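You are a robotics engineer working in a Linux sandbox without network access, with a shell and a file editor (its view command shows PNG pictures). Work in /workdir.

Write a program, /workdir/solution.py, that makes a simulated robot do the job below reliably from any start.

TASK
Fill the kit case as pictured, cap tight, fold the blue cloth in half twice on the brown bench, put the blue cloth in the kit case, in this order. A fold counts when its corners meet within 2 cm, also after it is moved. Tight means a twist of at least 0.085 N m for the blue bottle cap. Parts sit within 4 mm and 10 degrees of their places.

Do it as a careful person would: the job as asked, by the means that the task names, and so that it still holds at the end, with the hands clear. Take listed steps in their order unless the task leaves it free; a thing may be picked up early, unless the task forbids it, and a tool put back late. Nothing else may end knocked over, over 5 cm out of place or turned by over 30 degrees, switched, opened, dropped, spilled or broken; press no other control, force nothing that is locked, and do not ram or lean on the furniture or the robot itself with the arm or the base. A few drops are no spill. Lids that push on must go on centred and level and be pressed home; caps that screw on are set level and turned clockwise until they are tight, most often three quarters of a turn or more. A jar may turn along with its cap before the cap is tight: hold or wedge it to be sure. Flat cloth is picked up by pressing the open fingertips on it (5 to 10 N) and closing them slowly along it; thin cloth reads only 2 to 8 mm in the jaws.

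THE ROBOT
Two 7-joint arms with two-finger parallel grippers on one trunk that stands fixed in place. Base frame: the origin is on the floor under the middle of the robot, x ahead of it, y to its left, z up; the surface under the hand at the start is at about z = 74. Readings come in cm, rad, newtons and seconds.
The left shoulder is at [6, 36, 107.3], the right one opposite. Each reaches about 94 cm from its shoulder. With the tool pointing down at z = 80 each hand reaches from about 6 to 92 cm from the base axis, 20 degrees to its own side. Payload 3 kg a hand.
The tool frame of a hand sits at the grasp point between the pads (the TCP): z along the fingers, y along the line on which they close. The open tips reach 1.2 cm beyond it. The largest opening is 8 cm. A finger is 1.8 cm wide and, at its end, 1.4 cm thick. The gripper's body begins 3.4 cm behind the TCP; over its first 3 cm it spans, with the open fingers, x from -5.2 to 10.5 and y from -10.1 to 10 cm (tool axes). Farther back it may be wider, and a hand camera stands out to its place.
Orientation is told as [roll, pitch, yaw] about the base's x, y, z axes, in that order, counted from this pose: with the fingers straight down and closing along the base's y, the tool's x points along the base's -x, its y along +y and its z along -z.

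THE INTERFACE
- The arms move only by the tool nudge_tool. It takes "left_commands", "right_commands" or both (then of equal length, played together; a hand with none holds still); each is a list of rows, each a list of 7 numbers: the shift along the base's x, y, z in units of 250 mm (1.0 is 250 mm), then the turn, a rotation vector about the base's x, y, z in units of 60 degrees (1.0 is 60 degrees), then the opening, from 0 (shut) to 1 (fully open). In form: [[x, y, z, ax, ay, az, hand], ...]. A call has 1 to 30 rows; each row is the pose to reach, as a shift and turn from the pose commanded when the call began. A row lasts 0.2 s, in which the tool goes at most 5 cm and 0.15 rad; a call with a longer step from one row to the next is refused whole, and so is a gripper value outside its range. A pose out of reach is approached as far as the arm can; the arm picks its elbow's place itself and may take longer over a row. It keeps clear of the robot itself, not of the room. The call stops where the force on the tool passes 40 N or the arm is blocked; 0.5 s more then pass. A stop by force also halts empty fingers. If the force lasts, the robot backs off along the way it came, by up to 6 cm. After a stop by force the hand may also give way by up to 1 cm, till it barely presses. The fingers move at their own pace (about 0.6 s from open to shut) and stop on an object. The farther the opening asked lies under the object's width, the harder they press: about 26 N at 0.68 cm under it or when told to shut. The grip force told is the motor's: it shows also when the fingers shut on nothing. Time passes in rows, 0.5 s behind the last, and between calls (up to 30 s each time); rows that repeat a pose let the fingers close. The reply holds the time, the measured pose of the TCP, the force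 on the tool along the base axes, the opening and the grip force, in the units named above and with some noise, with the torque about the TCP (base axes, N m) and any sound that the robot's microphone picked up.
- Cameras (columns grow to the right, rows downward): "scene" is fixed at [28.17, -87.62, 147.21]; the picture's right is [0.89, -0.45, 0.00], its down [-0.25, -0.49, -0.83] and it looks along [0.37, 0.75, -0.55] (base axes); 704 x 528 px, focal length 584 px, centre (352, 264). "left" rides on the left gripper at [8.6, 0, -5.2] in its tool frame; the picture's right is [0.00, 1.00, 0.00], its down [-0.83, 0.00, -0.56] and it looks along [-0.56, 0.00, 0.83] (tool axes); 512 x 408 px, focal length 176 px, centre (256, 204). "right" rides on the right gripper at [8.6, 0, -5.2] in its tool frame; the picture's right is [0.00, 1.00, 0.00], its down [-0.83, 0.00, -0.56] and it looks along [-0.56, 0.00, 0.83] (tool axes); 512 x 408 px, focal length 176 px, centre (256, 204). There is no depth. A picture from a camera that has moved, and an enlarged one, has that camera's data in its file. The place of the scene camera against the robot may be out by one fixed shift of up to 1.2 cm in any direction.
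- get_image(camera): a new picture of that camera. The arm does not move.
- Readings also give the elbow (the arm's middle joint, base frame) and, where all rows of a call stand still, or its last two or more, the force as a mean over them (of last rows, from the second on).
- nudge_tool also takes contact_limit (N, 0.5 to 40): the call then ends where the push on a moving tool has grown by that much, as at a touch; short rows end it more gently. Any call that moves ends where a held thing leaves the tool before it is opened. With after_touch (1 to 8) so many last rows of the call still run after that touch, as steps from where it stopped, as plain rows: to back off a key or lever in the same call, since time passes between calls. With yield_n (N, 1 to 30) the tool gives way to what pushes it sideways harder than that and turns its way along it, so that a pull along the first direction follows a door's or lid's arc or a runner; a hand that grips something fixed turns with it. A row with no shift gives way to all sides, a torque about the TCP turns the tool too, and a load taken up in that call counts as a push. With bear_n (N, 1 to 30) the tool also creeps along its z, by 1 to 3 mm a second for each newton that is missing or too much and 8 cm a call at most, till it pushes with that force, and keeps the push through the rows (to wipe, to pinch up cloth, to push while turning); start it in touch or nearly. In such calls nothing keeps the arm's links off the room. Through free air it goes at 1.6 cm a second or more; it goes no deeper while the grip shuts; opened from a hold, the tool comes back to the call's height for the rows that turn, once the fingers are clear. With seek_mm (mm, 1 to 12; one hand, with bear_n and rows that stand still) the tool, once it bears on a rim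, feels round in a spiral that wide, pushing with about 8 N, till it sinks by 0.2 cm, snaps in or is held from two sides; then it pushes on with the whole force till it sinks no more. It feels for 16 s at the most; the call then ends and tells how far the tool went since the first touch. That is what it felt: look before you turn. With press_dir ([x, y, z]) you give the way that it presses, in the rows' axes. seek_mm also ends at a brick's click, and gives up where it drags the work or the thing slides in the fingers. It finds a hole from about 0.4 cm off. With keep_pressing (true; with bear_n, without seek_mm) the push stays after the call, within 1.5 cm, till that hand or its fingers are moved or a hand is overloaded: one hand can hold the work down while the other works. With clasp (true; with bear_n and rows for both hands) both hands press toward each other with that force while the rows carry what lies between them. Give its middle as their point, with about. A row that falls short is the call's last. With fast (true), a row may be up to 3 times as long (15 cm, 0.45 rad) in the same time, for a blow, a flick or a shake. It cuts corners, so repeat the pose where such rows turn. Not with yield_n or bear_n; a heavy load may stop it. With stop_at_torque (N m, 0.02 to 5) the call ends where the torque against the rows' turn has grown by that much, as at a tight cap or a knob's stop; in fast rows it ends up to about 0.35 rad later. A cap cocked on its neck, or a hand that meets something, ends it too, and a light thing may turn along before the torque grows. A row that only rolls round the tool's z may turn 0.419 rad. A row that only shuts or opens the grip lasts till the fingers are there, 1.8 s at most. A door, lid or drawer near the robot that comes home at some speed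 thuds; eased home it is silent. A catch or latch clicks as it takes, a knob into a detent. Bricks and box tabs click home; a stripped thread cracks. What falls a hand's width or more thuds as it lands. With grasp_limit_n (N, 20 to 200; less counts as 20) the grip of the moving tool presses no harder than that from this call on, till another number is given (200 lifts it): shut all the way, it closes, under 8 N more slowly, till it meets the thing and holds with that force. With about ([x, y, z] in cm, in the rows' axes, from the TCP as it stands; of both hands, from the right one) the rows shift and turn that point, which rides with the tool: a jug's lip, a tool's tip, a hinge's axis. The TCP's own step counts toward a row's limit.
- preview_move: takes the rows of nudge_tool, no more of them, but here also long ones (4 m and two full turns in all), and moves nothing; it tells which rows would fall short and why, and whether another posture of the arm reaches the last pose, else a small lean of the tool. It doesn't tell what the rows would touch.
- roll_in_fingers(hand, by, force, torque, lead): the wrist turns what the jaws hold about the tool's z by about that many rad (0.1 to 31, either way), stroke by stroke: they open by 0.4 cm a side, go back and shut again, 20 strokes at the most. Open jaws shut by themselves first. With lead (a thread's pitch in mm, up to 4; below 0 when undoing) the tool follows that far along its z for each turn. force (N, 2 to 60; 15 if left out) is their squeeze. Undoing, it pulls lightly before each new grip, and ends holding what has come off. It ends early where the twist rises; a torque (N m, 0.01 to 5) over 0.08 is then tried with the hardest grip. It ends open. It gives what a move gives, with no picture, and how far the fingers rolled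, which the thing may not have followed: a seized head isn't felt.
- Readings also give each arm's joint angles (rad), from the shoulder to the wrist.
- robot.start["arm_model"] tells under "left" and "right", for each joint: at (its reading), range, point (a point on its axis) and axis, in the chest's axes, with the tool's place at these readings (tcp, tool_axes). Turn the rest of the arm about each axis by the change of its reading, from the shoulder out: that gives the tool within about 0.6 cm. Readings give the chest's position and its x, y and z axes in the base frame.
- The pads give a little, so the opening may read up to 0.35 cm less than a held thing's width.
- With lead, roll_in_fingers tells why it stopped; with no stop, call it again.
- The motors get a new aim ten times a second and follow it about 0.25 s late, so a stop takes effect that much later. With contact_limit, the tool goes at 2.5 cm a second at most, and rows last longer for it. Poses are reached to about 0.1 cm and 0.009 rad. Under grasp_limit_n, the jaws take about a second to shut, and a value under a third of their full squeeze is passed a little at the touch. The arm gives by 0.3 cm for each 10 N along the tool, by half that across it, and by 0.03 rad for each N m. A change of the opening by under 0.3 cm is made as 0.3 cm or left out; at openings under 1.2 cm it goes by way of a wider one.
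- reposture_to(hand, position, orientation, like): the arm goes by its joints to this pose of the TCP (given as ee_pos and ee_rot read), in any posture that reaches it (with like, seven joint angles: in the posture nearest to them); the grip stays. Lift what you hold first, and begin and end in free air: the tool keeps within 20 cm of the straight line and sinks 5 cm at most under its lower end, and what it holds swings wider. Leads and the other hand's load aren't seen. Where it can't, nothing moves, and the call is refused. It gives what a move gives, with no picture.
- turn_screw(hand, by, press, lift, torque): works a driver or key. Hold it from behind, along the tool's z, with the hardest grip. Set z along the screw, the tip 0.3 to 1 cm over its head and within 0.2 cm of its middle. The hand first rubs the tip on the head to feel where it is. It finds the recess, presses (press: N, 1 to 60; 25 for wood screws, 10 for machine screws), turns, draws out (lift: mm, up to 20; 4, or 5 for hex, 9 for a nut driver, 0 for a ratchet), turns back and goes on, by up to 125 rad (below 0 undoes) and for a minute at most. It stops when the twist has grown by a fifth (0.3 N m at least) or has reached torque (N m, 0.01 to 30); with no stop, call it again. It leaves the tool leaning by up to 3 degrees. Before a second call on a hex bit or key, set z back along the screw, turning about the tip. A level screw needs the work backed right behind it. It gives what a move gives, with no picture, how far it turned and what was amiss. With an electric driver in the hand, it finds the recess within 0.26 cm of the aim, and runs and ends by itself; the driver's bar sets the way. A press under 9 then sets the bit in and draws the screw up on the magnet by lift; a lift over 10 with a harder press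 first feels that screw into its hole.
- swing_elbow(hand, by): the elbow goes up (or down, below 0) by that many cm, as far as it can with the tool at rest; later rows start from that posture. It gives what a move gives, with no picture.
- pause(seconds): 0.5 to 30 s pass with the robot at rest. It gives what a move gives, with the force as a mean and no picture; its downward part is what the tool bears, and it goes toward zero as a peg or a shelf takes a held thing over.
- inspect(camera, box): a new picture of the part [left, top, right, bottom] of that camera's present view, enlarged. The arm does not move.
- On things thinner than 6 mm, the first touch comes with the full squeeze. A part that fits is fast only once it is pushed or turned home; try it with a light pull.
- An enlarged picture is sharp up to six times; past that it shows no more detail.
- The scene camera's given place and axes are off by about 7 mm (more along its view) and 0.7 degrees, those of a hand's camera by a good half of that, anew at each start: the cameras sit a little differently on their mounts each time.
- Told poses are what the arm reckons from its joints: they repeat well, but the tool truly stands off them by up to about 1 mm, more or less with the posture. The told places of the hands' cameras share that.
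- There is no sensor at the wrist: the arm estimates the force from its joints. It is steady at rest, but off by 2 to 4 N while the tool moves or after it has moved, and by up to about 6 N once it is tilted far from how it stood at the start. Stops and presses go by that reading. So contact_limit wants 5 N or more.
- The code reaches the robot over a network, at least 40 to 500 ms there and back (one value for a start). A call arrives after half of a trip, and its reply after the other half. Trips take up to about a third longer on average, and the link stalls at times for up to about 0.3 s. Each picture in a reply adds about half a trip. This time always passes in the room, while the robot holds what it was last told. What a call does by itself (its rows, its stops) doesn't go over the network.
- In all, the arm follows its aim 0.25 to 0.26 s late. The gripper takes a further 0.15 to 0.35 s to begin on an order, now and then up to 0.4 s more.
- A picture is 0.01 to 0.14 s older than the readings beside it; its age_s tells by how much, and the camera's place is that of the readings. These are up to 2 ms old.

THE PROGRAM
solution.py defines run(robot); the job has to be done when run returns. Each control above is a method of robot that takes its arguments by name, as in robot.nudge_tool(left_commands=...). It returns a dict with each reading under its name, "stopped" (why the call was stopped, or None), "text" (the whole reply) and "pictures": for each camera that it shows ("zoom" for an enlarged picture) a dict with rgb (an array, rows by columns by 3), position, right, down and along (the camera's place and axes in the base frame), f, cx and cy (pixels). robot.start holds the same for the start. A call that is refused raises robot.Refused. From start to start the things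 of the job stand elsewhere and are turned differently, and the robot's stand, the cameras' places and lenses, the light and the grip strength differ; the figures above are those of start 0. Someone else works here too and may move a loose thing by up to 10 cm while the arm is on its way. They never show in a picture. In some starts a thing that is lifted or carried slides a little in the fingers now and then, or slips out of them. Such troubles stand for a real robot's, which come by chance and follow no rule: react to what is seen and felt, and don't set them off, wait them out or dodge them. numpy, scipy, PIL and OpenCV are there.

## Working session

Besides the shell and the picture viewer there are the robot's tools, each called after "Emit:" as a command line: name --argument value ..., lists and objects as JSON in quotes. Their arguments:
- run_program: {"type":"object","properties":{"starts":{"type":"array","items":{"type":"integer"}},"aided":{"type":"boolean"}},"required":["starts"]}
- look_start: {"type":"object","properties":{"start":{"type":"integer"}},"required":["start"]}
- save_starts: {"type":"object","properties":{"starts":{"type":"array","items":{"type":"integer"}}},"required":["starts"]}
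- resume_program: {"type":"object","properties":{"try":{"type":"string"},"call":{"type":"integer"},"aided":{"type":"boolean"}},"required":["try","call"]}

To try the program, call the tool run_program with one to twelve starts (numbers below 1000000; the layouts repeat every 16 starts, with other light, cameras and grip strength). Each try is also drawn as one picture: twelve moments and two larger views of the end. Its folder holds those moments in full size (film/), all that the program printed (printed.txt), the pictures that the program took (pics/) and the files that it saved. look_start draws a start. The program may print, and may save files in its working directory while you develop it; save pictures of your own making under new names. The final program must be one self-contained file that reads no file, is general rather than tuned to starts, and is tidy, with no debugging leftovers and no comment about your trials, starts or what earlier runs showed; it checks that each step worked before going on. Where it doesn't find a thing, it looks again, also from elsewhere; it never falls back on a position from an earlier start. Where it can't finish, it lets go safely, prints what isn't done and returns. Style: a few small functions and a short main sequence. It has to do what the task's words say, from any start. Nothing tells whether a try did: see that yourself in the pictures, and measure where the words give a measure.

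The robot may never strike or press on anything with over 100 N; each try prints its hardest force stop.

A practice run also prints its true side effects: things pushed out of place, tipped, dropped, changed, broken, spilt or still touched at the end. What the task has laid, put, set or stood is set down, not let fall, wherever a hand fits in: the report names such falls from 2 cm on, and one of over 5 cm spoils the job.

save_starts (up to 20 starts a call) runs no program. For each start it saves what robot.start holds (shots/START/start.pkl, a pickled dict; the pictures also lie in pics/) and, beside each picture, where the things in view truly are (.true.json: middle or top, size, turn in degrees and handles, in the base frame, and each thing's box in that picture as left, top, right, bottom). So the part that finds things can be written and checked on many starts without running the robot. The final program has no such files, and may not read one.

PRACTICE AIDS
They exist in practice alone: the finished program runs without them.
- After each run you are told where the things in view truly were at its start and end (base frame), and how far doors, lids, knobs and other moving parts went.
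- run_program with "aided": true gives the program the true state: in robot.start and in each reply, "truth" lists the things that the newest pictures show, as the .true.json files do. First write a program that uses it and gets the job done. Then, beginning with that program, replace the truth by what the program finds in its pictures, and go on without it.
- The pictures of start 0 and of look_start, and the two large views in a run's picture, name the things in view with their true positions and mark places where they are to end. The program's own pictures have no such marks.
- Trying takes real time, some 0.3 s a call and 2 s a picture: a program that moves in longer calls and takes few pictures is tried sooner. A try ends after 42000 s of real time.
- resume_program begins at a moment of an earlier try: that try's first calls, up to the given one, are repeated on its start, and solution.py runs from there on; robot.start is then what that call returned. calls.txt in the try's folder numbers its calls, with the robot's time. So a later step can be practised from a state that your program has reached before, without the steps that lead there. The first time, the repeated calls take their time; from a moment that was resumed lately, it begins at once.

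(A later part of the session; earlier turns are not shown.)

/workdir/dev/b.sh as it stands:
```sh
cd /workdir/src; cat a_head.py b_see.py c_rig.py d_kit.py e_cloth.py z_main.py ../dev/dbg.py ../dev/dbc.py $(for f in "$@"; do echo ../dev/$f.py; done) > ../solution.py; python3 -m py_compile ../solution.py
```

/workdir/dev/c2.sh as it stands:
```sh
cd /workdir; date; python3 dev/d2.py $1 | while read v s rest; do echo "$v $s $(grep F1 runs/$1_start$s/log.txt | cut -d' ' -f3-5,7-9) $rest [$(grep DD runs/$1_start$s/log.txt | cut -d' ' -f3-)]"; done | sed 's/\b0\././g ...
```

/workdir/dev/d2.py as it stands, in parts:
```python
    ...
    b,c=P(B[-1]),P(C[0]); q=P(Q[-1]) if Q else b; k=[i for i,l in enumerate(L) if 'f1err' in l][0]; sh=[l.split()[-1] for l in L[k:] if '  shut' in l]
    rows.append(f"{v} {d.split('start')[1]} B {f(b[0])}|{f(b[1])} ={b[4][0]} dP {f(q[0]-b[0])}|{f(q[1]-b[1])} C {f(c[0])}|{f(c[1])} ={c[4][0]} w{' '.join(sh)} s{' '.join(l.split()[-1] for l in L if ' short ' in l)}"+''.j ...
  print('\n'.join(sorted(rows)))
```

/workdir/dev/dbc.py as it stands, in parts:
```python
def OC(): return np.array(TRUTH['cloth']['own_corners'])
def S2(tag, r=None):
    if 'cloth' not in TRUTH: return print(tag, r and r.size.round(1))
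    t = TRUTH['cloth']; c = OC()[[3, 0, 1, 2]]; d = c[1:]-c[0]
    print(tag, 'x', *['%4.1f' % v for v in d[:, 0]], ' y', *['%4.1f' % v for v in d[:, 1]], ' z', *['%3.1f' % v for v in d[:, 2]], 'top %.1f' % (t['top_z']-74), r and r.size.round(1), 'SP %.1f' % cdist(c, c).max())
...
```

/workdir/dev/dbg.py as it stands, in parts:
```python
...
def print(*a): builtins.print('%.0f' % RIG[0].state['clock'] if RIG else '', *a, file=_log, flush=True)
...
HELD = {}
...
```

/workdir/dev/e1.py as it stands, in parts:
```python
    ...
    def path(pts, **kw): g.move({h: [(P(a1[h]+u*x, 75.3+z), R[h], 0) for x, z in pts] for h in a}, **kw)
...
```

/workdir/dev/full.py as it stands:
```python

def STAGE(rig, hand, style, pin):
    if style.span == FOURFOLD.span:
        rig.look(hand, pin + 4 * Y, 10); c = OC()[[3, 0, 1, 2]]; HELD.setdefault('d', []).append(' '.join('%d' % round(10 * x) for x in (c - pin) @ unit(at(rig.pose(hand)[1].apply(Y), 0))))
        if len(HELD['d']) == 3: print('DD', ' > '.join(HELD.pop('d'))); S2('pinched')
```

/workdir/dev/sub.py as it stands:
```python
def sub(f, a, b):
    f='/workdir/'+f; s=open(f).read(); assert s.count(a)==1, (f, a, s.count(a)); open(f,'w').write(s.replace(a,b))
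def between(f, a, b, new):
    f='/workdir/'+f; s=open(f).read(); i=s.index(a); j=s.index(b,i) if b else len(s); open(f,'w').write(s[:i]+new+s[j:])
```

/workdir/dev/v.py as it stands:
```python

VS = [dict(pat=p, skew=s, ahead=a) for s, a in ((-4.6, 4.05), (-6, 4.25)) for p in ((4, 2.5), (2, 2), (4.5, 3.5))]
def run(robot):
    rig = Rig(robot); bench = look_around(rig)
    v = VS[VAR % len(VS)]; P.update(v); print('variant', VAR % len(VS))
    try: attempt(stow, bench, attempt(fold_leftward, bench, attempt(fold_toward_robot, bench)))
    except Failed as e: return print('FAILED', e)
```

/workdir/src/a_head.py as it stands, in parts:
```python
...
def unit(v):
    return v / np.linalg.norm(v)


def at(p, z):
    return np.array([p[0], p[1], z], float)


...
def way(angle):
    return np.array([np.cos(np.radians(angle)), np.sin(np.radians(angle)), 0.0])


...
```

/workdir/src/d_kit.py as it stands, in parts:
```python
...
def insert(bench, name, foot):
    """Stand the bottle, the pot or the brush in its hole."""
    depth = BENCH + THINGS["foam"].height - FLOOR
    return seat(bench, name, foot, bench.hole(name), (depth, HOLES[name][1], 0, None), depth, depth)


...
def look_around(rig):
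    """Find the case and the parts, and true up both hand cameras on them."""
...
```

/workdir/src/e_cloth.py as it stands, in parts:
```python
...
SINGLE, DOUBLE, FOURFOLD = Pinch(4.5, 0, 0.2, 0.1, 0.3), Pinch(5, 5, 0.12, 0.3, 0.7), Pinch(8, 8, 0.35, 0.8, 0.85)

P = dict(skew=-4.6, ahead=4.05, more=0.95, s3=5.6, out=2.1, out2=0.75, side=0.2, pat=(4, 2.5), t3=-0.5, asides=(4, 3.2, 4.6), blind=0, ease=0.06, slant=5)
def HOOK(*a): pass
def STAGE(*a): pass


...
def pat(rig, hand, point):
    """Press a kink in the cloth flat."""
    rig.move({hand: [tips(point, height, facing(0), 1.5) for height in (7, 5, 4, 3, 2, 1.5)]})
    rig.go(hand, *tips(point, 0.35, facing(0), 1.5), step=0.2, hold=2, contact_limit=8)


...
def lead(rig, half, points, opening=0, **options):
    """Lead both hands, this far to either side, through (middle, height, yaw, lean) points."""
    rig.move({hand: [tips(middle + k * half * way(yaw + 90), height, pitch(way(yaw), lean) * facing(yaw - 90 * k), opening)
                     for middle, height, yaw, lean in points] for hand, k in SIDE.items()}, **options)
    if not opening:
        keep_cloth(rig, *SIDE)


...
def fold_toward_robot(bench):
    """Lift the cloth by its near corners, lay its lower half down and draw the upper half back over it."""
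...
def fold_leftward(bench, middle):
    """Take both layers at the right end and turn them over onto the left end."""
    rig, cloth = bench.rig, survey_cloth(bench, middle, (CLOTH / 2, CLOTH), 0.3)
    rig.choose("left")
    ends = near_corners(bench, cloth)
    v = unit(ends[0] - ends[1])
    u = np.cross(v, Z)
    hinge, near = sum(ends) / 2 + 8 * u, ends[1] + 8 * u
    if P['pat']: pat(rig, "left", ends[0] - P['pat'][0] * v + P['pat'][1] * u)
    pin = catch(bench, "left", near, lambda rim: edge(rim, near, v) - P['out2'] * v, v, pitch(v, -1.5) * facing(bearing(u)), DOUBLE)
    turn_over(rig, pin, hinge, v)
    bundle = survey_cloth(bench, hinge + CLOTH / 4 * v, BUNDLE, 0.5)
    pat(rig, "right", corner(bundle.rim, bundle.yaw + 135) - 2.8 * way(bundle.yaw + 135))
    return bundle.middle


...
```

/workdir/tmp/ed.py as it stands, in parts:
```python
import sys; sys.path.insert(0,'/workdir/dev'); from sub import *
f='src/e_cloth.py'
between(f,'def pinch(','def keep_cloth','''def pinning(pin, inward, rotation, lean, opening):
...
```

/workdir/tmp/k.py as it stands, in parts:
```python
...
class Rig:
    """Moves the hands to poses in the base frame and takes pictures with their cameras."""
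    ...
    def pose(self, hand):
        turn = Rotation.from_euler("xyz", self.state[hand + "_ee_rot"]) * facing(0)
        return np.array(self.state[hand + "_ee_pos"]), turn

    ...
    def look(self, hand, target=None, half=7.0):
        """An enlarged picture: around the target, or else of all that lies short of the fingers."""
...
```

```bash
cd /workdir; sh dev/c2.sh 178
```

```text
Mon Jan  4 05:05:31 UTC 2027
0 1 L 3 -7 R 8 1 B -3 -5 -5|-1 9 6 =1.2 dP 0 2 -2|3 3 0 C 5 10 3|0 12 -1 =1.7 t1.4/.12=.34 t0.4/.23=.95 u0.68 s1.4 1.0 .9 > 5 11 2|0 12 3 =1.8 > 5 11 2|0 13 5 =1.8 > 5 11 3|-1 12 5 =1.7 [83 82 91 89 > 86 87 97 94 > 90 92 102 96]
0 10 L 2 -6 R 3 5 B 19 -6 -5|-3 2 -4 =2.6 dP 0 1 0|2 3 -2 C 17 1 -2|-5 -4 -17 =2.5 t1.6/.14=.45 t0.8/.24=.61 s1.5 1.3 .7 > 14 4 -4|-4 0 -15 =2.9 > 12 4 -1|-3 1 -8 =2.3 > 11 4 1|-4 1 -6 =2.0 [90 87 91 85 > 92 91 97 88 > 96 95 101 90]
1 20 L 4 -4 R 5 4 B -6 -9 -5|-12 4 -1 =1.6 dP 0 2 2|1 1 1 C -1 0 0|-3 2 -1 =1.6 t1.6/.09=.36 t1.2/.21=.47 s0.3 [82 70 87 82 > 81 71 86 82 > 83 72 88 83]
1 28 L 3 -4 R 4 3 B -7 -8 -4|-7 -2 -4 =1.0 dP -1 0 -2|0 1 -7 C -5 1 -4|-3 -3 -16 =1.9 t1.1/.14=.46 t0.6/.21=.42 s1.4 .6 .6 > -5 1 -4|-1 -1 -7 =1.3 > -5 1 -5|-1 -1 -7 =1.3 > -5 1 -2|-1 -1 -5 =1.0 [91 84 89 87 > 98 92 98 90 > 101 95 101 90]
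2 33 L 5 -4 R 5 4 B -9 -2 -4|-2 12 5 =1.6 dP -1 0 -3|1 0 -4 C -9 0 -9|-2 12 0 =1.8 t1.5/.16=.31 t0.6/.23=.49 s1.2 1.0 1.0 > -10 1 -9|-1 13 3 =1.9 > -9 2 -9|-1 14 4 =2.0 > -10 2 -8|-1 14 6 =2.0 [83 81 94 88 > 88 87 100 90 > 90 89 102 91]
2 45 L 6 -4 R 6 6 B -5 -6 -8|-2 12 9 =1.4 dP -2 1 -8|1 0 -12 C -6 -7 -19|-2 -7 -24 =3.1 t1.7/.10=.38 t0.6/.23=.67 s2.0 1.4 .6 > -5 -6 -18|-1 -3 -17 =2.5 > -5 -6 -15|0 -2 -8 =1.8 > -6 -7 -13|0 -2 -3 =1.4 [80 77 92 89 > 95 94 108 97 > 108 107 120 105]
3 48 L 7 -7 R 6 5 B 2 -1 -5|-5 -3 -7 =1.8 dP 0 -1 -1|0 0 -6 C -1 7 0|-2 -4 -16 =1.7 t1.5/.14=.38 t0.7/.22=.62 s1.5 1.4 1.0 > -2 6 -9|-1 -3 -16 =2.0 > -2 6 -7|-1 -2 -11 =1.6 > -2 6 -3|-1 -1 -3 =.9 [91 86 88 84 > 101 96 98 89 > 103 98 100 90]
3 58 L 2 -9 R 7 2 B 15 -6 -5|-1 5 0 =2.2 dP 1 2 -1|2 3 -6 C 4 18 14|0 5 -7 =2.0 t1.4/.13=.61 t1.1/.24=.66 s1.2 .7 .6 > 5 18 12|0 5 -3 =2.0 > 4 18 11|1 6 -1 =2.0 > 4 17 11|1 5 -1 =1.9 [86 85 91 86 > 90 91 98 91 > 97 97 105 91]
4 65 L 3 -8 R 9 1 B -6 1 -5|-6 7 0 =1.6 dP -2 0 -4|1 -1 -9 C 0 15 7|-3 2 -11 =1.7 t1.8/.18=.35 t0.8/.18=.35 s1.3 .5 > 0 15 7|-3 4 -2 =1.8 [86 80 93 86 > 100 95 106 92 > 102 97 108 93]
4 76 L 3 -9 R 8 5 B -3 -4 -2|2 6 -1 =1.1 dP -1 0 1|1 0 -4 C -6 1 -3|-4 -5 -16 =1.8 t1.5/.16=.34 t1.0/.23=.61 s1.4 1.3 1.4 > -7 0 -9|-3 -4 -15 =1.9 > -7 0 -10|-3 -4 -16 =2.0 > -7 1 -5|-3 -3 -11 =1.5 [88 90 94 87 > 91 94 97 88 > 94 97 100 89]
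5 81 L 1 -8 R 2 1 B -11 -3 -3|0 6 -3 =1.3 dP 0 1 1|0 0 -8 C -8 5 6|-1 0 -14 =2.1 t1.5/.15=.34 t0.4/.27=.37 s1.4 .7 .6 > -8 5 5|1 3 -4 =1.7 > -8 5 6|1 3 -2 =1.7 > -8 5 7|0 3 -1 =1.8 [87 87 93 84 > 98 98 104 88 > 100 100 106 89]
5 93 L 3 -6 R 4 3 B -11 -3 -4|-12 4 2 =1.9 dP -1 1 -2|2 2 -10 C -7 16 13|-3 1 -10 =2.4 t1.5/.14=.35 t0.4/.26=.35 s2.0 1.9 1.6 > -6 16 14|-1 3 1 =2.2 > -6 16 14|-1 3 0 =2.2 > -7 15 14|-1 3 1 =2.2 [85 73 89 87 > 91 82 97 90 > 99 89 105 91]
.23.23 .21.22 .21.21 .22.22 .23.23 .26.22 .22.24 .22.25 .21.21 .21.24 .2.24 .2.2 
```

```bash
cd /workdir; python3 - <<'E'
import sys; sys.path.insert(0,'dev')
from sub import *
f='src/e_cloth.py'
sub(f,"""    if P['pat']: pat(rig, "left", ends[0] - P['pat'][0] * v + P['pat'][1] * u)
""","")
sub(f,"out2=0.75, side=0.2, pat=(4, 2.5),","out2=0.4, side=0.2,")
sub('dev/v.py',"[dict(pat=p, skew=s, ahead=a) for s, a in ((-4.6, 4.05), (-6, 4.25)) for p in ((4, 2.5), (2, 2), (4.5, 3.5))]","[dict(out2=o, more=0.95 - 1.3 * (o - 0.4), skew=s, ahead=a) for o in (0.15, 0.45, 0.8) for s, a in ((-4.6, 4.05), (-5.8, 4.2))]")
between('dev/full.py','def STAGE',None,'''def STAGE(rig, hand, style, pin):
    if style.span != SINGLE.span:
        HELD.setdefault('d', [])
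        if len(HELD['d']) == 1: return HELD['d'].append('>')
        rig.look(hand, pin + 4 * Y, 10); c = OC()[[3, 0, 1, 2]]; d = (c - pin) @ unit(at(rig.pose(hand)[1].apply(Y), 0))
        HELD['d'].append(' '.join('%d' % round(10 * x) for x in (d if style.span == 8 else abs(d[[0, 2, 3]]))))
        if style.span != 8: HELD['b'] = c[0]
        elif len(HELD['d']) == 1: HELD['d'][0] = 'drag %d; ' % (10 * (c[0] - HELD['b'])[1]) + HELD['d'][0]
        if len(HELD['d']) == 3: print('DD', ''.join(HELD.pop('d'))); style.span == 8 and S2('pinched')
''')
sub('dev/c2.sh',"cut -d' ' -f3-)]","cut -d' ' -f3- | tr '\\n' ' ')]")
sub('dev/d2.py',"if ' short ' in l","if ' short ' in l and 'reach' not in l")
sub('dev/d2.py',""" dP {f(q[0]-b[0])}|{f(q[1]-b[1])}""","")
E
sh dev/b.sh u v full && echo ok
```

```text
ok
```

Emit:
run_program --starts '[1,10,20,28,33,45,48,58,65,76,84,93]' --aided true

```text
start 1: the program ran to its end; ended at 313 s after 137 calls; force stops 0; side effects: none; picture: runs/179_start1/film.png
truly, at the start (base frame, cm): silver dip bottle middle [55.4, 30.1, 77.6], turned 78.0 degrees; red polish pot middle [65.5, 22.0, 76.1], turned 85.0 degrees; round brush middle [71.9, 18.4, 79.2], turned 70.0 degrees; blue bottle cap middle [52.2, 22.5, 74.8], turned 43.0 degrees; white pot lid middle [76.3, 31.2, 74.5], turned -166.0 degrees; blue cloth middle [60.6, -1.2, 74.0], its own corners [[44.3, 13.9, 74.1], [45.5, -16.3, 74.1], [75.9, -15.7, 74.1], [74.7, 14.5, 74.1]], 100% lying open; brown bench top [79.0, -2.0, 74.0], turned -90.0 degrees; kit case top [61.0, -32.0, 74.4], turned -90.0 degrees; kit case middle [64.0, -32.0, 75.5], turned -90.0 degrees; brush block middle [71.9, 18.4, 75.2], turned -110.0 degrees
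truly, at the end (base frame, cm): silver dip bottle middle [55.4, 30.1, 77.6], turned 78.0 degrees; red polish pot middle [65.5, 22.0, 76.1], turned 85.0 degrees; round brush middle [71.9, 18.4, 79.2], turned 70.0 degrees; blue bottle cap middle [52.2, 22.5, 74.8], turned 43.0 degrees; white pot lid middle [76.3, 31.2, 74.5], turned -166.0 degrees; blue cloth middle [60.8, -33.7, 74.9], its own corners [[53.0, -26.8, 74.6], [54.0, -26.6, 75.3], [54.2, -26.9, 75.3], [53.4, -26.7, 74.5]], 26% lying open; brown bench top [79.0, -2.0, 74.0], turned -90.0 degrees; kit case top [61.0, -32.0, 74.4], turned -90.0 degrees; kit case middle [64.0, -32.0, 75.5], turned -90.0 degrees

start 10: the program ran to its end; ended at 291 s after 121 calls; force stops 0; side effects: none; picture: runs/179_start10/film.png
truly, at the start (base frame, cm): silver dip bottle middle [39.0, 36.8, 77.6], turned -144.0 degrees; red polish pot middle [48.9, 32.5, 76.1], turned -74.0 degrees; round brush middle [51.5, 39.3, 79.2], turned 96.0 degrees; blue bottle cap middle [42.9, 53.5, 74.8], turned 52.0 degrees; white pot lid middle [35.7, 28.7, 74.5], turned -115.0 degrees; blue cloth middle [53.0, 6.7, 74.0], its own corners [[36.9, 22.0, 74.1], [37.7, -8.2, 74.1], [68.1, -8.0, 74.1], [67.3, 22.2, 74.1]], 100% lying open; brown bench top [64.0, 8.0, 74.0], turned -90.0 degrees; kit case top [46.0, -22.0, 74.4], turned -90.0 degrees; brush block middle [51.5, 39.3, 75.2], turned -84.0 degrees; kit case middle [49.0, -22.0, 75.5], turned -90.0 degrees
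truly, at the end (base frame, cm): silver dip bottle middle [39.0, 36.8, 77.6], turned -144.0 degrees; red polish pot middle [48.9, 32.5, 76.1], turned -74.0 degrees; round brush middle [51.5, 39.3, 79.2], turned 96.0 degrees; blue bottle cap middle [42.9, 53.5, 74.8], turned 52.0 degrees; white pot lid middle [35.7, 28.7, 74.5], turned -115.0 degrees; blue cloth middle [45.5, -23.7, 74.9], its own corners [[37.2, -17.4, 74.5], [38.1, -17.2, 74.8], [38.0, -17.3, 75.0], [38.0, -17.0, 74.5]], 26% lying open; brown bench top [64.0, 8.0, 74.0], turned -90.0 degrees; kit case top [46.0, -22.0, 74.4], turned -90.0 degrees; kit case middle [49.0, -22.0, 75.5], turned -90.0 degrees; brush block middle [51.5, 39.3, 75.2], turned -84.0 degrees

start 20: the program ran to its end; ended at 219 s after 110 calls; force stops 0; side effects: none; picture: runs/179_start20/film.png
truly, at the start (base frame, cm): silver dip bottle middle [42.5, 38.1, 77.6], turned -62.0 degrees; red polish pot middle [51.6, 26.2, 76.1], turned -141.0 degrees; round brush middle [58.8, 34.0, 79.2], turned 97.0 degrees; blue bottle cap middle [57.8, 26.9, 74.8], turned -94.0 degrees; white pot lid middle [41.2, 30.7, 74.5], turned 141.0 degrees; blue cloth middle [49.1, 2.2, 74.0], its own corners [[33.4, 17.9, 74.1], [33.5, -12.4, 74.1], [63.8, -12.9, 74.1], [63.8, 17.4, 74.1]], 100% lying open; brown bench top [64.0, 3.0, 74.0], turned -90.0 degrees; kit case top [46.0, -27.0, 74.4], turned -90.0 degrees; brush block middle [58.8, 34.0, 75.2], turned -83.0 degrees; kit case middle [49.0, -27.0, 75.5], turned -90.0 degrees
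truly, at the end (base frame, cm): silver dip bottle middle [42.5, 38.1, 77.6], turned -62.0 degrees; red polish pot middle [51.6, 26.2, 76.1], turned -141.0 degrees; round brush middle [58.8, 34.0, 79.2], turned 97.0 degrees; blue bottle cap middle [57.8, 26.9, 74.8], turned -94.0 degrees; white pot lid middle [41.2, 30.7, 74.5], turned 141.0 degrees; blue cloth middle [45.7, -28.8, 74.9], its own corners [[37.8, -22.0, 74.7], [38.7, -22.1, 75.6], [38.4, -22.4, 75.8], [38.0, -21.9, 74.5]], 26% lying open; brown bench top [64.0, 3.0, 74.0], turned -90.0 degrees; kit case top [46.0, -27.0, 74.4], turned -90.0 degrees; kit case middle [49.0, -27.0, 75.5], turned -90.0 degrees; brush block middle [58.8, 34.0, 75.2], turned -83.0 degrees

start 28: the program ran to its end; ended at 267 s after 125 calls; force stops 0; side effects: none; picture: runs/179_start28/film.png
truly, at the start (base frame, cm): silver dip bottle middle [64.6, 27.8, 77.6], turned -18.0 degrees; red polish pot middle [48.7, 21.5, 76.1], turned 161.0 degrees; round brush middle [70.7, 20.5, 79.2], turned 67.0 degrees; blue bottle cap middle [58.5, 32.6, 74.8], turned -101.0 degrees; white pot lid middle [44.9, 28.4, 74.5], turned -148.0 degrees; blue cloth middle [49.7, -7.0, 74.0], its own corners [[31.3, 5.4, 74.1], [37.2, -24.3, 74.1], [67.1, -18.9, 74.1], [61.2, 10.8, 74.1]], 100% lying open; brown bench top [64.0, -7.0, 74.0], turned -90.0 degrees; kit case top [46.0, -37.0, 74.4], turned -90.0 degrees; care kit leaflet middle [84.4, -12.4, 87.3], turned -87.0 degrees; kit case middle [49.0, -37.0, 75.5], turned -90.0 degrees; brush block middle [70.7, 20.5, 75.2], turned -113.0 degrees
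truly, at the end (base frame, cm): silver dip bottle middle [64.6, 27.8, 77.6], turned -18.0 degrees; red polish pot middle [48.7, 21.5, 76.1], turned 161.0 degrees; round brush middle [70.7, 20.5, 79.2], turned 67.0 degrees; blue bottle cap middle [58.5, 32.6, 74.8], turned -101.0 degrees; white pot lid middle [44.9, 28.4, 74.5], turned -148.0 degrees; blue cloth middle [46.2, -38.3, 74.8], its own corners [[40.1, -30.2, 75.2], [42.0, -29.4, 75.4], [40.7, -30.2, 75.4], [41.2, -30.5, 74.5]], 26% lying open; brown bench top [64.0, -7.0, 74.0], turned -90.0 degrees; kit case top [46.0, -37.0, 74.4], turned -90.0 degrees; kit case middle [49.0, -37.0, 75.5], turned -90.0 degrees; care kit leaflet middle [84.4, -12.4, 87.3], turned -87.0 degrees

start 33: the program ran to its end; ended at 302 s after 148 calls; force stops 0; side effects: none; picture: runs/179_start33/film.png
truly, at the start (base frame, cm): silver dip bottle middle [55.4, 30.1, 77.6], turned 78.0 degrees; red polish pot middle [65.5, 22.0, 76.1], turned 85.0 degrees; round brush middle [71.9, 18.4, 79.2], turned 70.0 degrees; blue bottle cap middle [52.2, 22.5, 74.8], turned 43.0 degrees; white pot lid middle [76.3, 31.2, 74.5], turned -166.0 degrees; blue cloth middle [60.6, -1.2, 74.0], its own corners [[44.3, 13.9, 74.1], [45.5, -16.3, 74.1], [75.9, -15.7, 74.1], [74.7, 14.5, 74.1]], 100% lying open; brown bench top [79.0, -2.0, 74.0], turned -90.0 degrees; kit case top [61.0, -32.0, 74.4], turned -90.0 degrees; brush block middle [71.9, 18.4, 75.2], turned -110.0 degrees; kit case middle [64.0, -32.0, 75.5], turned -90.0 degrees
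truly, at the end (base frame, cm): silver dip bottle middle [55.4, 30.1, 77.6], turned 78.0 degrees; red polish pot middle [65.5, 22.0, 76.1], turned 85.0 degrees; round brush middle [71.9, 18.4, 79.2], turned 70.0 degrees; blue bottle cap middle [52.2, 22.5, 74.8], turned 43.0 degrees; white pot lid middle [76.3, 31.2, 74.5], turned -166.0 degrees; blue cloth middle [60.7, -34.2, 74.9], its own corners [[52.8, -27.3, 74.6], [53.4, -27.6, 75.1], [53.2, -27.8, 75.2], [53.2, -27.5, 74.5]], 26% lying open; brown bench top [79.0, -2.0, 74.0], turned -90.0 degrees; kit case top [61.0, -32.0, 74.4], turned -90.0 degrees; kit case middle [64.0, -32.0, 75.5], turned -90.0 degrees

start 45: the program ran to its end; ended at 242 s after 108 calls; force stops 0; side effects: none; picture: runs/179_start45/film.png
truly, at the start (base frame, cm): silver dip bottle middle [49.0, 33.4, 77.6], turned 43.0 degrees; red polish pot middle [53.9, 23.8, 76.1], turned -135.0 degrees; round brush middle [63.9, 19.2, 79.2], turned 95.0 degrees; blue bottle cap middle [47.2, 21.2, 74.8], turned 39.0 degrees; white pot lid middle [64.5, 34.8, 74.5], turned 169.0 degrees; blue cloth middle [57.0, -3.2, 74.0], its own corners [[39.2, 10.2, 74.1], [43.6, -19.8, 74.1], [73.7, -16.0, 74.1], [69.4, 13.9, 74.1]], 100% lying open; brown bench top [69.0, -2.0, 74.0], turned -90.0 degrees; kit case top [51.0, -32.0, 74.4], turned -90.0 degrees; brush block middle [63.9, 19.2, 75.2], turned -85.0 degrees; kit case middle [54.0, -32.0, 75.5], turned -90.0 degrees; care kit leaflet middle [88.5, 1.6, 87.3], turned -79.0 degrees
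truly, at the end (base frame, cm): silver dip bottle middle [49.0, 33.4, 77.6], turned 43.0 degrees; red polish pot middle [53.9, 23.8, 76.1], turned -135.0 degrees; round brush middle [63.9, 19.2, 79.2], turned 95.0 degrees; blue bottle cap middle [47.2, 21.2, 74.8], turned 39.0 degrees; white pot lid middle [64.5, 34.8, 74.5], turned 169.0 degrees; blue cloth middle [50.6, -33.4, 75.0], its own corners [[42.4, -26.8, 74.7], [43.5, -26.8, 74.9], [42.9, -28.0, 74.8], [43.0, -26.5, 74.5]], 25% lying open; brown bench top [69.0, -2.0, 74.0], turned -90.0 degrees; kit case top [51.0, -32.0, 74.4], turned -90.0 degrees; kit case middle [54.0, -32.0, 75.5], turned -90.0 degrees

start 48: the program ran to its end; ended at 296 s after 129 calls; force stops 0; side effects: none; picture: runs/179_start48/film.png
truly, at the start (base frame, cm): silver dip bottle middle [71.6, 45.4, 77.6], turned 162.0 degrees; red polish pot middle [42.6, 40.7, 76.1], turned 57.0 degrees; round brush middle [70.7, 36.8, 79.2], turned 89.0 degrees; blue bottle cap middle [42.3, 31.1, 74.8], turned 29.0 degrees; white pot lid middle [52.6, 33.1, 74.5], turned 79.0 degrees; blue cloth middle [51.8, 6.5, 74.0], its own corners [[35.5, 21.6, 74.1], [36.8, -8.7, 74.1], [67.1, -8.0, 74.1], [65.9, 22.2, 74.1]], 100% lying open; brown bench top [64.0, 8.0, 74.0], turned -90.0 degrees; kit case top [46.0, -22.0, 74.4], turned -90.0 degrees; care kit leaflet middle [84.4, -3.9, 87.3], turned -85.0 degrees; brush block middle [70.7, 36.8, 75.2], turned -91.0 degrees; kit case middle [49.0, -22.0, 75.5], turned -90.0 degrees
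truly, at the end (base frame, cm): silver dip bottle middle [71.6, 45.4, 77.6], turned 162.0 degrees; red polish pot middle [42.6, 40.7, 76.1], turned 57.0 degrees; round brush middle [70.7, 36.8, 79.2], turned 89.0 degrees; blue bottle cap middle [42.3, 31.1, 74.8], turned 29.0 degrees; white pot lid middle [52.6, 33.1, 74.5], turned 79.0 degrees; blue cloth middle [45.4, -23.8, 74.8], its own corners [[37.0, -17.1, 74.5], [38.0, -17.0, 75.4], [38.6, -17.3, 75.4], [38.1, -17.0, 74.5]], 26% lying open; brown bench top [64.0, 8.0, 74.0], turned -90.0 degrees; kit case top [46.0, -22.0, 74.4], turned -90.0 degrees; kit case middle [49.0, -22.0, 75.5], turned -90.0 degrees; care kit leaflet middle [84.4, -3.9, 87.3], turned -85.0 degrees; brush block middle [70.7, 36.8, 75.2], turned -91.0 degrees

start 58: the program ran to its end; ended at 262 s after 124 calls; force stops 0; side effects: none; picture: runs/179_start58/film.png
truly, at the start (base frame, cm): silver dip bottle middle [39.0, 36.8, 77.6], turned -144.0 degrees; red polish pot middle [48.9, 32.5, 76.1], turned -74.0 degrees; round brush middle [51.5, 39.3, 79.2], turned 96.0 degrees; blue bottle cap middle [42.9, 53.5, 74.8], turned 52.0 degrees; white pot lid middle [35.7, 28.7, 74.5], turned -115.0 degrees; blue cloth middle [53.0, 6.7, 74.0], its own corners [[36.9, 22.0, 74.1], [37.7, -8.2, 74.1], [68.1, -8.0, 74.1], [67.3, 22.2, 74.1]], 100% lying open; brown bench top [64.0, 8.0, 74.0], turned -90.0 degrees; kit case top [46.0, -22.0, 74.4], turned -90.0 degrees; brush block middle [51.5, 39.3, 75.2], turned -84.0 degrees; kit case middle [49.0, -22.0, 75.5], turned -90.0 degrees; care kit leaflet middle [82.1, 19.6, 87.3], turned -103.0 degrees
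truly, at the end (base frame, cm): silver dip bottle middle [39.0, 36.8, 77.6], turned -144.0 degrees; red polish pot middle [48.9, 32.5, 76.1], turned -74.0 degrees; round brush middle [51.5, 39.3, 79.2], turned 96.0 degrees; blue bottle cap middle [42.9, 53.5, 74.8], turned 52.0 degrees; white pot lid middle [35.7, 28.7, 74.5], turned -115.0 degrees; blue cloth middle [45.6, -23.3, 74.9], its own corners [[37.3, -17.1, 74.7], [38.4, -16.7, 74.8], [38.1, -17.0, 74.9], [37.8, -16.8, 74.5]], 25% lying open; brown bench top [64.0, 8.0, 74.0], turned -90.0 degrees; kit case top [46.0, -22.0, 74.4], turned -90.0 degrees; kit case middle [49.0, -22.0, 75.5], turned -90.0 degrees; brush block middle [51.5, 39.3, 75.2], turned -84.0 degrees

start 65: the program ran to its end; ended at 261 s after 141 calls; force stops 0; side effects: none; picture: runs/179_start65/film.png
truly, at the start (base frame, cm): silver dip bottle middle [55.4, 30.1, 77.6], turned 78.0 degrees; red polish pot middle [65.5, 22.0, 76.1], turned 85.0 degrees; round brush middle [71.9, 18.4, 79.2], turned 70.0 degrees; blue bottle cap middle [52.2, 22.5, 74.8], turned 43.0 degrees; white pot lid middle [76.3, 31.2, 74.5], turned -166.0 degrees; blue cloth middle [60.6, -1.2, 74.0], its own corners [[44.3, 13.9, 74.1], [45.5, -16.3, 74.1], [75.9, -15.7, 74.1], [74.7, 14.5, 74.1]], 100% lying open; brown bench top [79.0, -2.0, 74.0], turned -90.0 degrees; kit case top [61.0, -32.0, 74.4], turned -90.0 degrees; brush block middle [71.9, 18.4, 75.2], turned -110.0 degrees; kit case middle [64.0, -32.0, 75.5], turned -90.0 degrees
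truly, at the end (base frame, cm): silver dip bottle middle [55.4, 30.1, 77.6], turned 78.0 degrees; red polish pot middle [65.5, 22.0, 76.1], turned 85.0 degrees; round brush middle [71.9, 18.4, 79.2], turned 70.0 degrees; blue bottle cap middle [52.2, 22.5, 74.8], turned 43.0 degrees; white pot lid middle [76.3, 31.2, 74.5], turned -166.0 degrees; blue cloth middle [60.4, -33.8, 74.9], its own corners [[52.2, -27.6, 75.3], [53.4, -27.4, 75.2], [53.0, -27.9, 75.6], [52.6, -27.4, 74.5]], 25% lying open; brown bench top [79.0, -2.0, 74.0], turned -90.0 degrees; kit case top [61.0, -32.0, 74.4], turned -90.0 degrees; kit case middle [64.0, -32.0, 75.5], turned -90.0 degrees

start 76: the program ran to its end; ended at 225 s after 106 calls; force stops 0; side effects: none; picture: runs/179_start76/film.png
truly, at the start (base frame, cm): silver dip bottle middle [64.6, 27.9, 77.6], turned -18.0 degrees; red polish pot middle [48.7, 21.5, 76.1], turned 161.0 degrees; round brush middle [70.7, 20.5, 79.2], turned 67.0 degrees; blue bottle cap middle [58.5, 32.6, 74.8], turned -101.0 degrees; white pot lid middle [44.9, 28.4, 74.5], turned -148.0 degrees; blue cloth middle [49.7, -7.0, 74.0], its own corners [[31.3, 5.4, 74.1], [37.2, -24.3, 74.1], [67.1, -18.9, 74.1], [61.2, 10.8, 74.1]], 100% lying open; brown bench top [64.0, -7.0, 74.0], turned -90.0 degrees; kit case top [46.0, -37.0, 74.4], turned -90.0 degrees; care kit leaflet middle [84.4, -12.3, 87.3], turned -87.0 degrees; brush block middle [70.7, 20.5, 75.2], turned -113.0 degrees; kit case middle [49.0, -37.0, 75.5], turned -90.0 degrees
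truly, at the end (base frame, cm): silver dip bottle middle [64.6, 27.9, 77.6], turned -18.0 degrees; red polish pot middle [48.7, 21.5, 76.1], turned 161.0 degrees; round brush middle [70.7, 20.5, 79.2], turned 67.0 degrees; blue bottle cap middle [58.5, 32.6, 74.8], turned -101.0 degrees; white pot lid middle [44.9, 28.4, 74.5], turned -148.0 degrees; blue cloth middle [45.6, -37.6, 75.0], its own corners [[36.2, -32.7, 74.5], [38.3, -32.3, 75.2], [38.0, -33.2, 75.2], [38.8, -28.5, 74.5]], 28% lying open; brown bench top [64.0, -7.0, 74.0], turned -90.0 degrees; kit case top [46.0, -37.0, 74.4], turned -90.0 degrees; kit case middle [49.0, -37.0, 75.5], turned -90.0 degrees; care kit leaflet middle [84.4, -12.3, 87.3], turned -87.0 degrees

start 84: the program ran to its end; ended at 246 s after 129 calls; force stops 0; side effects: none; picture: runs/179_start84/film.png
truly, at the start (base frame, cm): silver dip bottle middle [42.5, 38.1, 77.6], turned -62.0 degrees; red polish pot middle [51.6, 26.2, 76.1], turned -141.0 degrees; round brush middle [58.8, 34.0, 79.2], turned 97.0 degrees; blue bottle cap middle [57.8, 27.0, 74.8], turned -94.0 degrees; white pot lid middle [41.2, 30.8, 74.5], turned 141.0 degrees; blue cloth middle [49.1, 2.2, 74.0], its own corners [[33.4, 17.9, 74.1], [33.5, -12.3, 74.1], [63.8, -12.9, 74.1], [63.8, 17.4, 74.1]], 100% lying open; brown bench top [64.0, 3.0, 74.0], turned -90.0 degrees; kit case top [46.0, -27.0, 74.4], turned -90.0 degrees; brush block middle [58.8, 34.0, 75.2], turned -83.0 degrees; kit case middle [49.0, -27.0, 75.5], turned -90.0 degrees
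truly, at the end (base frame, cm): silver dip bottle middle [42.5, 38.1, 77.6], turned -62.0 degrees; red polish pot middle [51.6, 26.2, 76.1], turned -141.0 degrees; round brush middle [58.8, 34.0, 79.2], turned 97.0 degrees; blue bottle cap middle [57.8, 27.0, 74.8], turned -94.0 degrees; white pot lid middle [41.2, 30.8, 74.5], turned 141.0 degrees; blue cloth middle [45.6, -28.5, 74.9], its own corners [[37.9, -21.8, 75.4], [38.5, -21.7, 75.9], [37.7, -23.3, 75.7], [38.5, -21.4, 74.5]], 26% lying open; brown bench top [64.0, 3.0, 74.0], turned -90.0 degrees; kit case top [46.0, -27.0, 74.4], turned -90.0 degrees; kit case middle [49.0, -27.0, 75.5], turned -90.0 degrees; brush block middle [58.8, 34.0, 75.2], turned -83.0 degrees

start 93: the program ran to its end; ended at 287 s after 130 calls; force stops 0; side effects: none; picture: runs/179_start93/film.png
truly, at the start (base frame, cm): silver dip bottle middle [49.0, 33.3, 77.6], turned 43.0 degrees; red polish pot middle [53.9, 23.8, 76.1], turned -135.0 degrees; round brush middle [63.9, 19.2, 79.2], turned 95.0 degrees; blue bottle cap middle [47.2, 21.2, 74.8], turned 39.0 degrees; white pot lid middle [64.6, 34.8, 74.5], turned 169.0 degrees; blue cloth middle [57.0, -3.2, 74.0], its own corners [[39.2, 10.1, 74.1], [43.6, -19.8, 74.1], [73.7, -16.0, 74.1], [69.4, 13.9, 74.1]], 100% lying open; brown bench top [69.0, -2.0, 74.0], turned -90.0 degrees; kit case top [51.0, -32.0, 74.4], turned -90.0 degrees; brush block middle [63.9, 19.2, 75.2], turned -85.0 degrees; kit case middle [54.0, -32.0, 75.5], turned -90.0 degrees
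truly, at the end (base frame, cm): silver dip bottle middle [49.0, 33.3, 77.6], turned 43.0 degrees; red polish pot middle [53.9, 23.8, 76.1], turned -135.0 degrees; round brush middle [63.9, 19.2, 79.2], turned 95.0 degrees; blue bottle cap middle [47.2, 21.2, 74.8], turned 39.0 degrees; white pot lid middle [64.6, 34.8, 74.5], turned 169.0 degrees; blue cloth middle [50.6, -33.6, 74.9], its own corners [[42.1, -27.5, 74.5], [43.2, -27.2, 74.9], [43.0, -27.4, 75.0], [42.6, -27.4, 74.5]], 26% lying open; brown bench top [69.0, -2.0, 74.0], turned -90.0 degrees; kit case top [51.0, -32.0, 74.4], turned -90.0 degrees; kit case middle [54.0, -32.0, 75.5], turned -90.0 degrees
```

```bash
cd /workdir; sh dev/c2.sh 179
```

```text
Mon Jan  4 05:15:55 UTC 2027
0 1 L -3 -10 R 5 2 B -10 -6 -2|-2 6 -2 =1.1 C -4 6 6|-2 -1 -15 =1.8 t1.4/.11=.38 t0.7/.20=.42 s1.5 .4 > -4 6 8|-1 1 -2 =1.4 [256 45 47>254 33 34 drag 0; 87 86 94 85>101 99 106 90 ]
0 10 L 6 -5 R 7 5 B -4 0 -5|2 2 -6 =1.0 C -8 1 -1|-4 -4 -16 =1.7 t1.5/.13=.34 t0.9/.23=.61 s1.5 .2 > -8 1 0|-4 -2 -3 =1.0 [256 42 47>253 34 37 drag 0; 90 92 92 84>98 100 101 88 ]
1 20 L 7 -6 R 6 5 B 17 0 -2|2 -2 -6 =2.3 C -1 7 2|-2 -4 -19 =2.2 t1.3/.14=.34 t0.7/.27=.65 s1.7 .4 > -2 7 4|-1 -2 -5 =1.4 [255 43 48>255 33 38 drag 0; 91 94 89 84>100 103 99 91 ]
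1 28 L 1 -7 R 3 4 B -6 -4 -5|-6 5 -8 =1.6 C -10 7 -10|2 10 -7 =2.4 t1.4/.13=.33 t0.7/.19=.4 s1.9 1.2 1.0 > -10 8 -6|2 11 3 =2.0 > -11 8 -4|2 11 3 =2.1 > -11 8 -5|3 11 3 =2.1 [256 43 47>254 40 41 drag 0; 90 84 95 82>97 94 107 90 ]
2 33 L 3 -3 R 5 5 B -6 -3 -4|2 -3 -8 =1.2 C -3 2 -3|1 -2 -18 =2.0 t1.4/.17=.47 t0.7/.23=.39 s1.9 1.0 .9 > -4 2 -2|2 -1 -8 =1.2 > -3 3 -1|1 -1 -8 =1.2 > -4 2 0|2 -1 -3 =.9 [258 40 45>257 33 36 drag 0; 92 94 89 84>101 104 99 89 ]
2 45 L 4 -6 R 9 2 B -4 1 -5|0 0 -8 =1.3 C -6 5 -1|-3 -3 -15 =1.5 t1.1/.09=.38 t0.5/.18=.67 s0.3 [258 43 45>258 34 36 drag 0; 91 91 91 83>102 102 104 90 ]
3 48 L 3 -5 R -3 3 B -13 -7 -3|0 -1 -10 =1.6 C -11 -3 -1|-3 -3 -19 =2.0 t1.4/.18=.46 t0.5/.25=.62 s1.7 .7 .7 > -12 -2 1|-1 0 -7 =1.7 > -11 -2 1|-1 0 -7 =1.6 > -11 -1 5|-1 0 -3 =1.8 [258 42 45>257 36 38 drag 0; 94 94 94 84>100 101 100 85 ]
3 58 L 0 -11 R 8 0 B -7 -1 -5|-3 2 -6 =1.0 C -5 6 2|-5 -2 -15 =1.6 t1.3/.13=.37 t0.8/.24=.58 s1.3 .2 > -5 6 3|-3 1 -2 =1.2 [258 44 44>257 34 36 drag 0; 90 87 92 84>103 101 106 91 ]
4 65 L 3 -5 R 7 4 B -4 1 -5|-2 -1 -11 =1.8 C -4 9 1|-3 -2 -18 =2.0 t1.6/.16=.3 t0.6/.16=.67 s1.6 .5 .5 > -4 9 4|-2 0 -6 =1.3 > -4 8 4|-2 0 -5 =1.3 [264 35 39>261 30 34 drag 0; 92 90 91 81>99 98 99 88 ]
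4 76 L 6 -5 R 8 3 B -5 0 -3|0 -6 -12 =1.5 C -26 -5 -8|-42 -38 -47 =4.9 t1.3/.15=.49 t0.5/.25=.61 s0.0 [262 37 40>262 32 36 drag 0; 95 95 89 83>102 103 99 90 ]
5 84 L 1 -8 R 3 1 B -9 -7 -6|-6 -4 -10 =1.7 C -6 0 -4|-4 -4 -21 =2.4 t1.6/.18=.58 t0.7/.24=.69 s1.8 1.5 1.6 > -6 -1 -7|-4 -3 -19 =2.4 > -6 -1 -8|-4 -4 -20 =2.4 > -6 0 -8|-4 -3 -19 =2.4 [262 39 41>259 32 34 drag 1; 94 88 90 84>100 94 97 88 ]
5 93 L 1 -6 R 6 2 B -7 -3 -7|1 3 -4 =1.1 C -5 6 2|-2 -1 -15 =1.6 t1.5/.13=.35 t0.7/.21=.55 s1.4 .6 .6 > -5 6 3|0 2 -4 =1.2 > -4 7 4|-1 1 -5 =1.2 > -5 6 4|-1 2 0 =1.2 [262 38 41>259 32 36 drag 0; 90 90 93 85>101 102 104 91 ]
.23.23 .22.22 .21.21 .2.22 .23.21 .22.22 .24.24 .22.25 .21.21 .21.21 .21.23 .2.2 
```

```bash
cd /workdir; python3 - <<'E'
import glob,cv2,numpy as np
ims=[]
for s,idx in ((76,(-5,-3,-2,-1)),(84,(-8,-5,-4,-1)),(28,(-8,-5,-4,-1))):
    fs=sorted(glob.glob(f'/workdir/runs/179_start{s}/pics/*.png'),key=lambda f:int(f.split('/')[-1].split('_')[0]))
    for i in idx:
        ims.append(cv2.resize(cv2.imread(fs[i]),(400,320),interpolation=cv2.INTER_AREA))
cv2.imwrite('/workdir/tmp/a.png',np.vstack([np.hstack(ims[i:i+4]) for i in (0,4,8)]))
E
tail -4 runs/179_start76/log.txt | cut -c1-150; tail -12 runs/179_start76/calls.txt | tr '\n' ';'
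```

```text
207 pinched x -0.6 -0.1 -0.4  y  0.2 -0.3 -1.1  z 0.0 0.6 0.7 top 3.8 None SP 1.5
207   shut #99 right t0.5/0.25=0.61
225 case  x -2.6 -0.5 -0.8  y -4.2 -3.8 -4.7  z 0.0 0.7 0.7 top 3.7 [16.3 17.2] SP 4.9
225 short 0.0
95 200.5 s nudge_tool;96 200.7 s inspect;97 205.7 s nudge_tool;98 207.0 s nudge_tool;99 207.2 s inspect;100 213.5 s nudge_tool;101 217.8 s nudge_tool;102 219.7 s nudge_tool;103 221.8 s nudge_tool;104 222.7 s reposture_to;105 224.8 s nudge_tool;106 225.1 s inspect;
```

View /workdir/tmp/a.png

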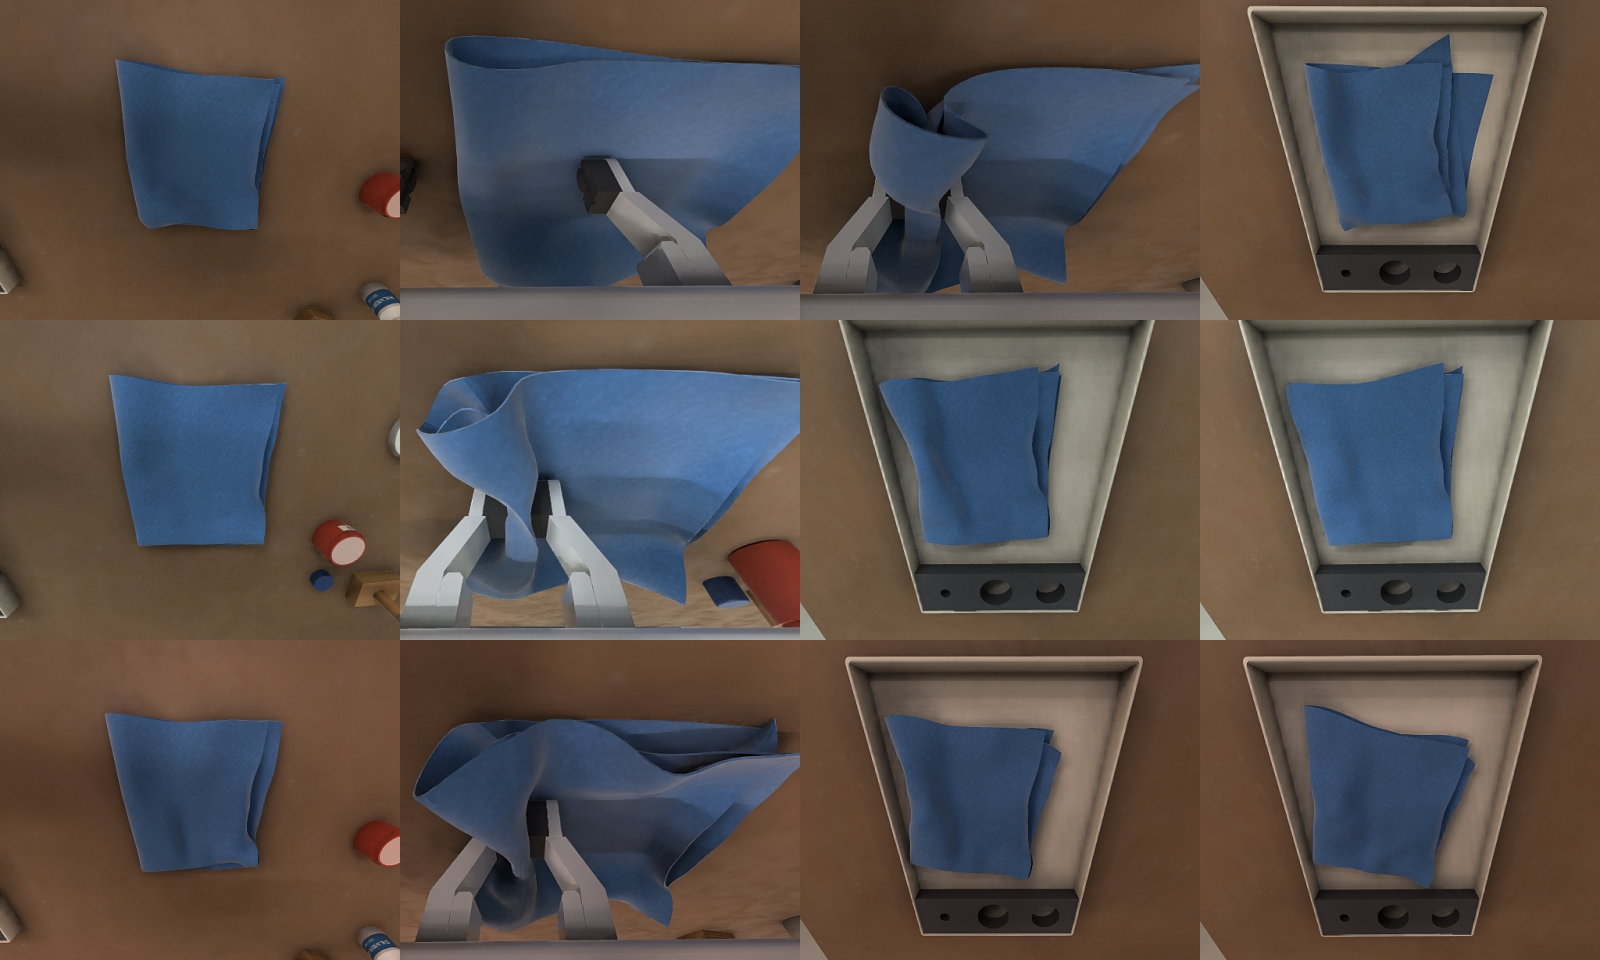

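```bash
cd /workdir; python3 - <<'E'
import sys; sys.path.insert(0,'dev')
from sub import *
f='src/e_cloth.py'
sub(f,"out=2.1, out2=0.4,","out=1.9, out2=0.6,")
sub(f,"more=0.95","more=0.8")
E
cat > dev/k1.py <<'E'

def shot(rig, p, w=45):
    pic = rig.robot.start['pictures']['scene']; d = p - np.array(pic['position']); z = d @ pic['along']
    u, v = pic['cx'] + pic['f'] * (d @ pic['right']) / z, pic['cy'] + pic['f'] * (d @ pic['down']) / z
    rig.robot.inspect(camera='scene', box=[int(u - w * 1.33), int(v - w), int(u + w * 1.33), int(v + w)])
def lay_edge(rig, half, place, yaw):
    def stages(*points):
        return [(place + ahead * way(yaw), height, yaw, lean) for ahead, height, lean in points]
    def show(): shot(rig, place + 2 * X, 80); rig.look('left', place + 9 * Y, 9)
    lead(rig, half, stages((4, 4.5, 15), (1.5, 2.8, 20), (0, 1.5, 20)), step=1.5); show()
    lead(rig, half, stages((-2.75, 1.7, 10)), 5, rows=4, hold=2); show()
    lead(rig, half, stages((-5.5, 1, 0)), 5, step=1.5); show()
    lead(rig, half, stages((-5.5, 5, 0), (-3, 14, 0)), 5, step=1.5); show()
def run(robot):
    rig = Rig(robot); bench = look_around(rig); fold_toward_robot(bench)
E
sh dev/b.sh k1 && echo ok
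```

```text
ok
```

Emit:
run_program --starts '[10]' --aided true

```text
start 10: the program ran to its end; ended at 151 s after 72 calls; force stops 0; side effects: none; picture: runs/180_start10/film.png
truly, at the start (base frame, cm): silver dip bottle middle [39.0, 36.8, 77.6], turned -144.0 degrees; red polish pot middle [48.9, 32.5, 76.1], turned -74.0 degrees; round brush middle [51.5, 39.3, 79.2], turned 96.0 degrees; blue bottle cap middle [42.9, 53.5, 74.8], turned 52.0 degrees; white pot lid middle [35.7, 28.7, 74.5], turned -115.0 degrees; blue cloth middle [53.0, 6.7, 74.0], its own corners [[36.9, 22.0, 74.1], [37.7, -8.2, 74.1], [68.1, -8.0, 74.1], [67.3, 22.2, 74.1]], 100% lying open; brown bench top [64.0, 8.0, 74.0], turned -90.0 degrees; kit case top [46.0, -22.0, 74.4], turned -90.0 degrees; brush block middle [51.5, 39.3, 75.2], turned -84.0 degrees; kit case middle [49.0, -22.0, 75.5], turned -90.0 degrees
truly, at the end (base frame, cm): silver dip bottle middle [39.0, 36.8, 77.6], turned -144.0 degrees; red polish pot middle [48.9, 32.5, 76.1], turned -74.0 degrees; round brush middle [51.5, 39.3, 79.2], turned 96.0 degrees; blue bottle cap middle [42.9, 53.5, 74.8], turned 52.0 degrees; white pot lid middle [35.7, 28.7, 74.5], turned -115.0 degrees; blue cloth middle [45.4, 8.0, 74.2], its own corners [[39.0, 23.1, 74.2], [38.3, -6.4, 74.2], [37.9, -6.7, 74.1], [38.8, 23.5, 74.1]], 52% lying open; brown bench top [64.0, 8.0, 74.0], turned -90.0 degrees; kit case top [46.0, -22.0, 74.4], turned -90.0 degrees; brush block middle [51.5, 39.3, 75.2], turned -84.0 degrees; kit case middle [49.0, -22.0, 75.5], turned -90.0 degrees; care kit leaflet middle [82.1, 19.6, 87.3], turned -103.0 degrees
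```

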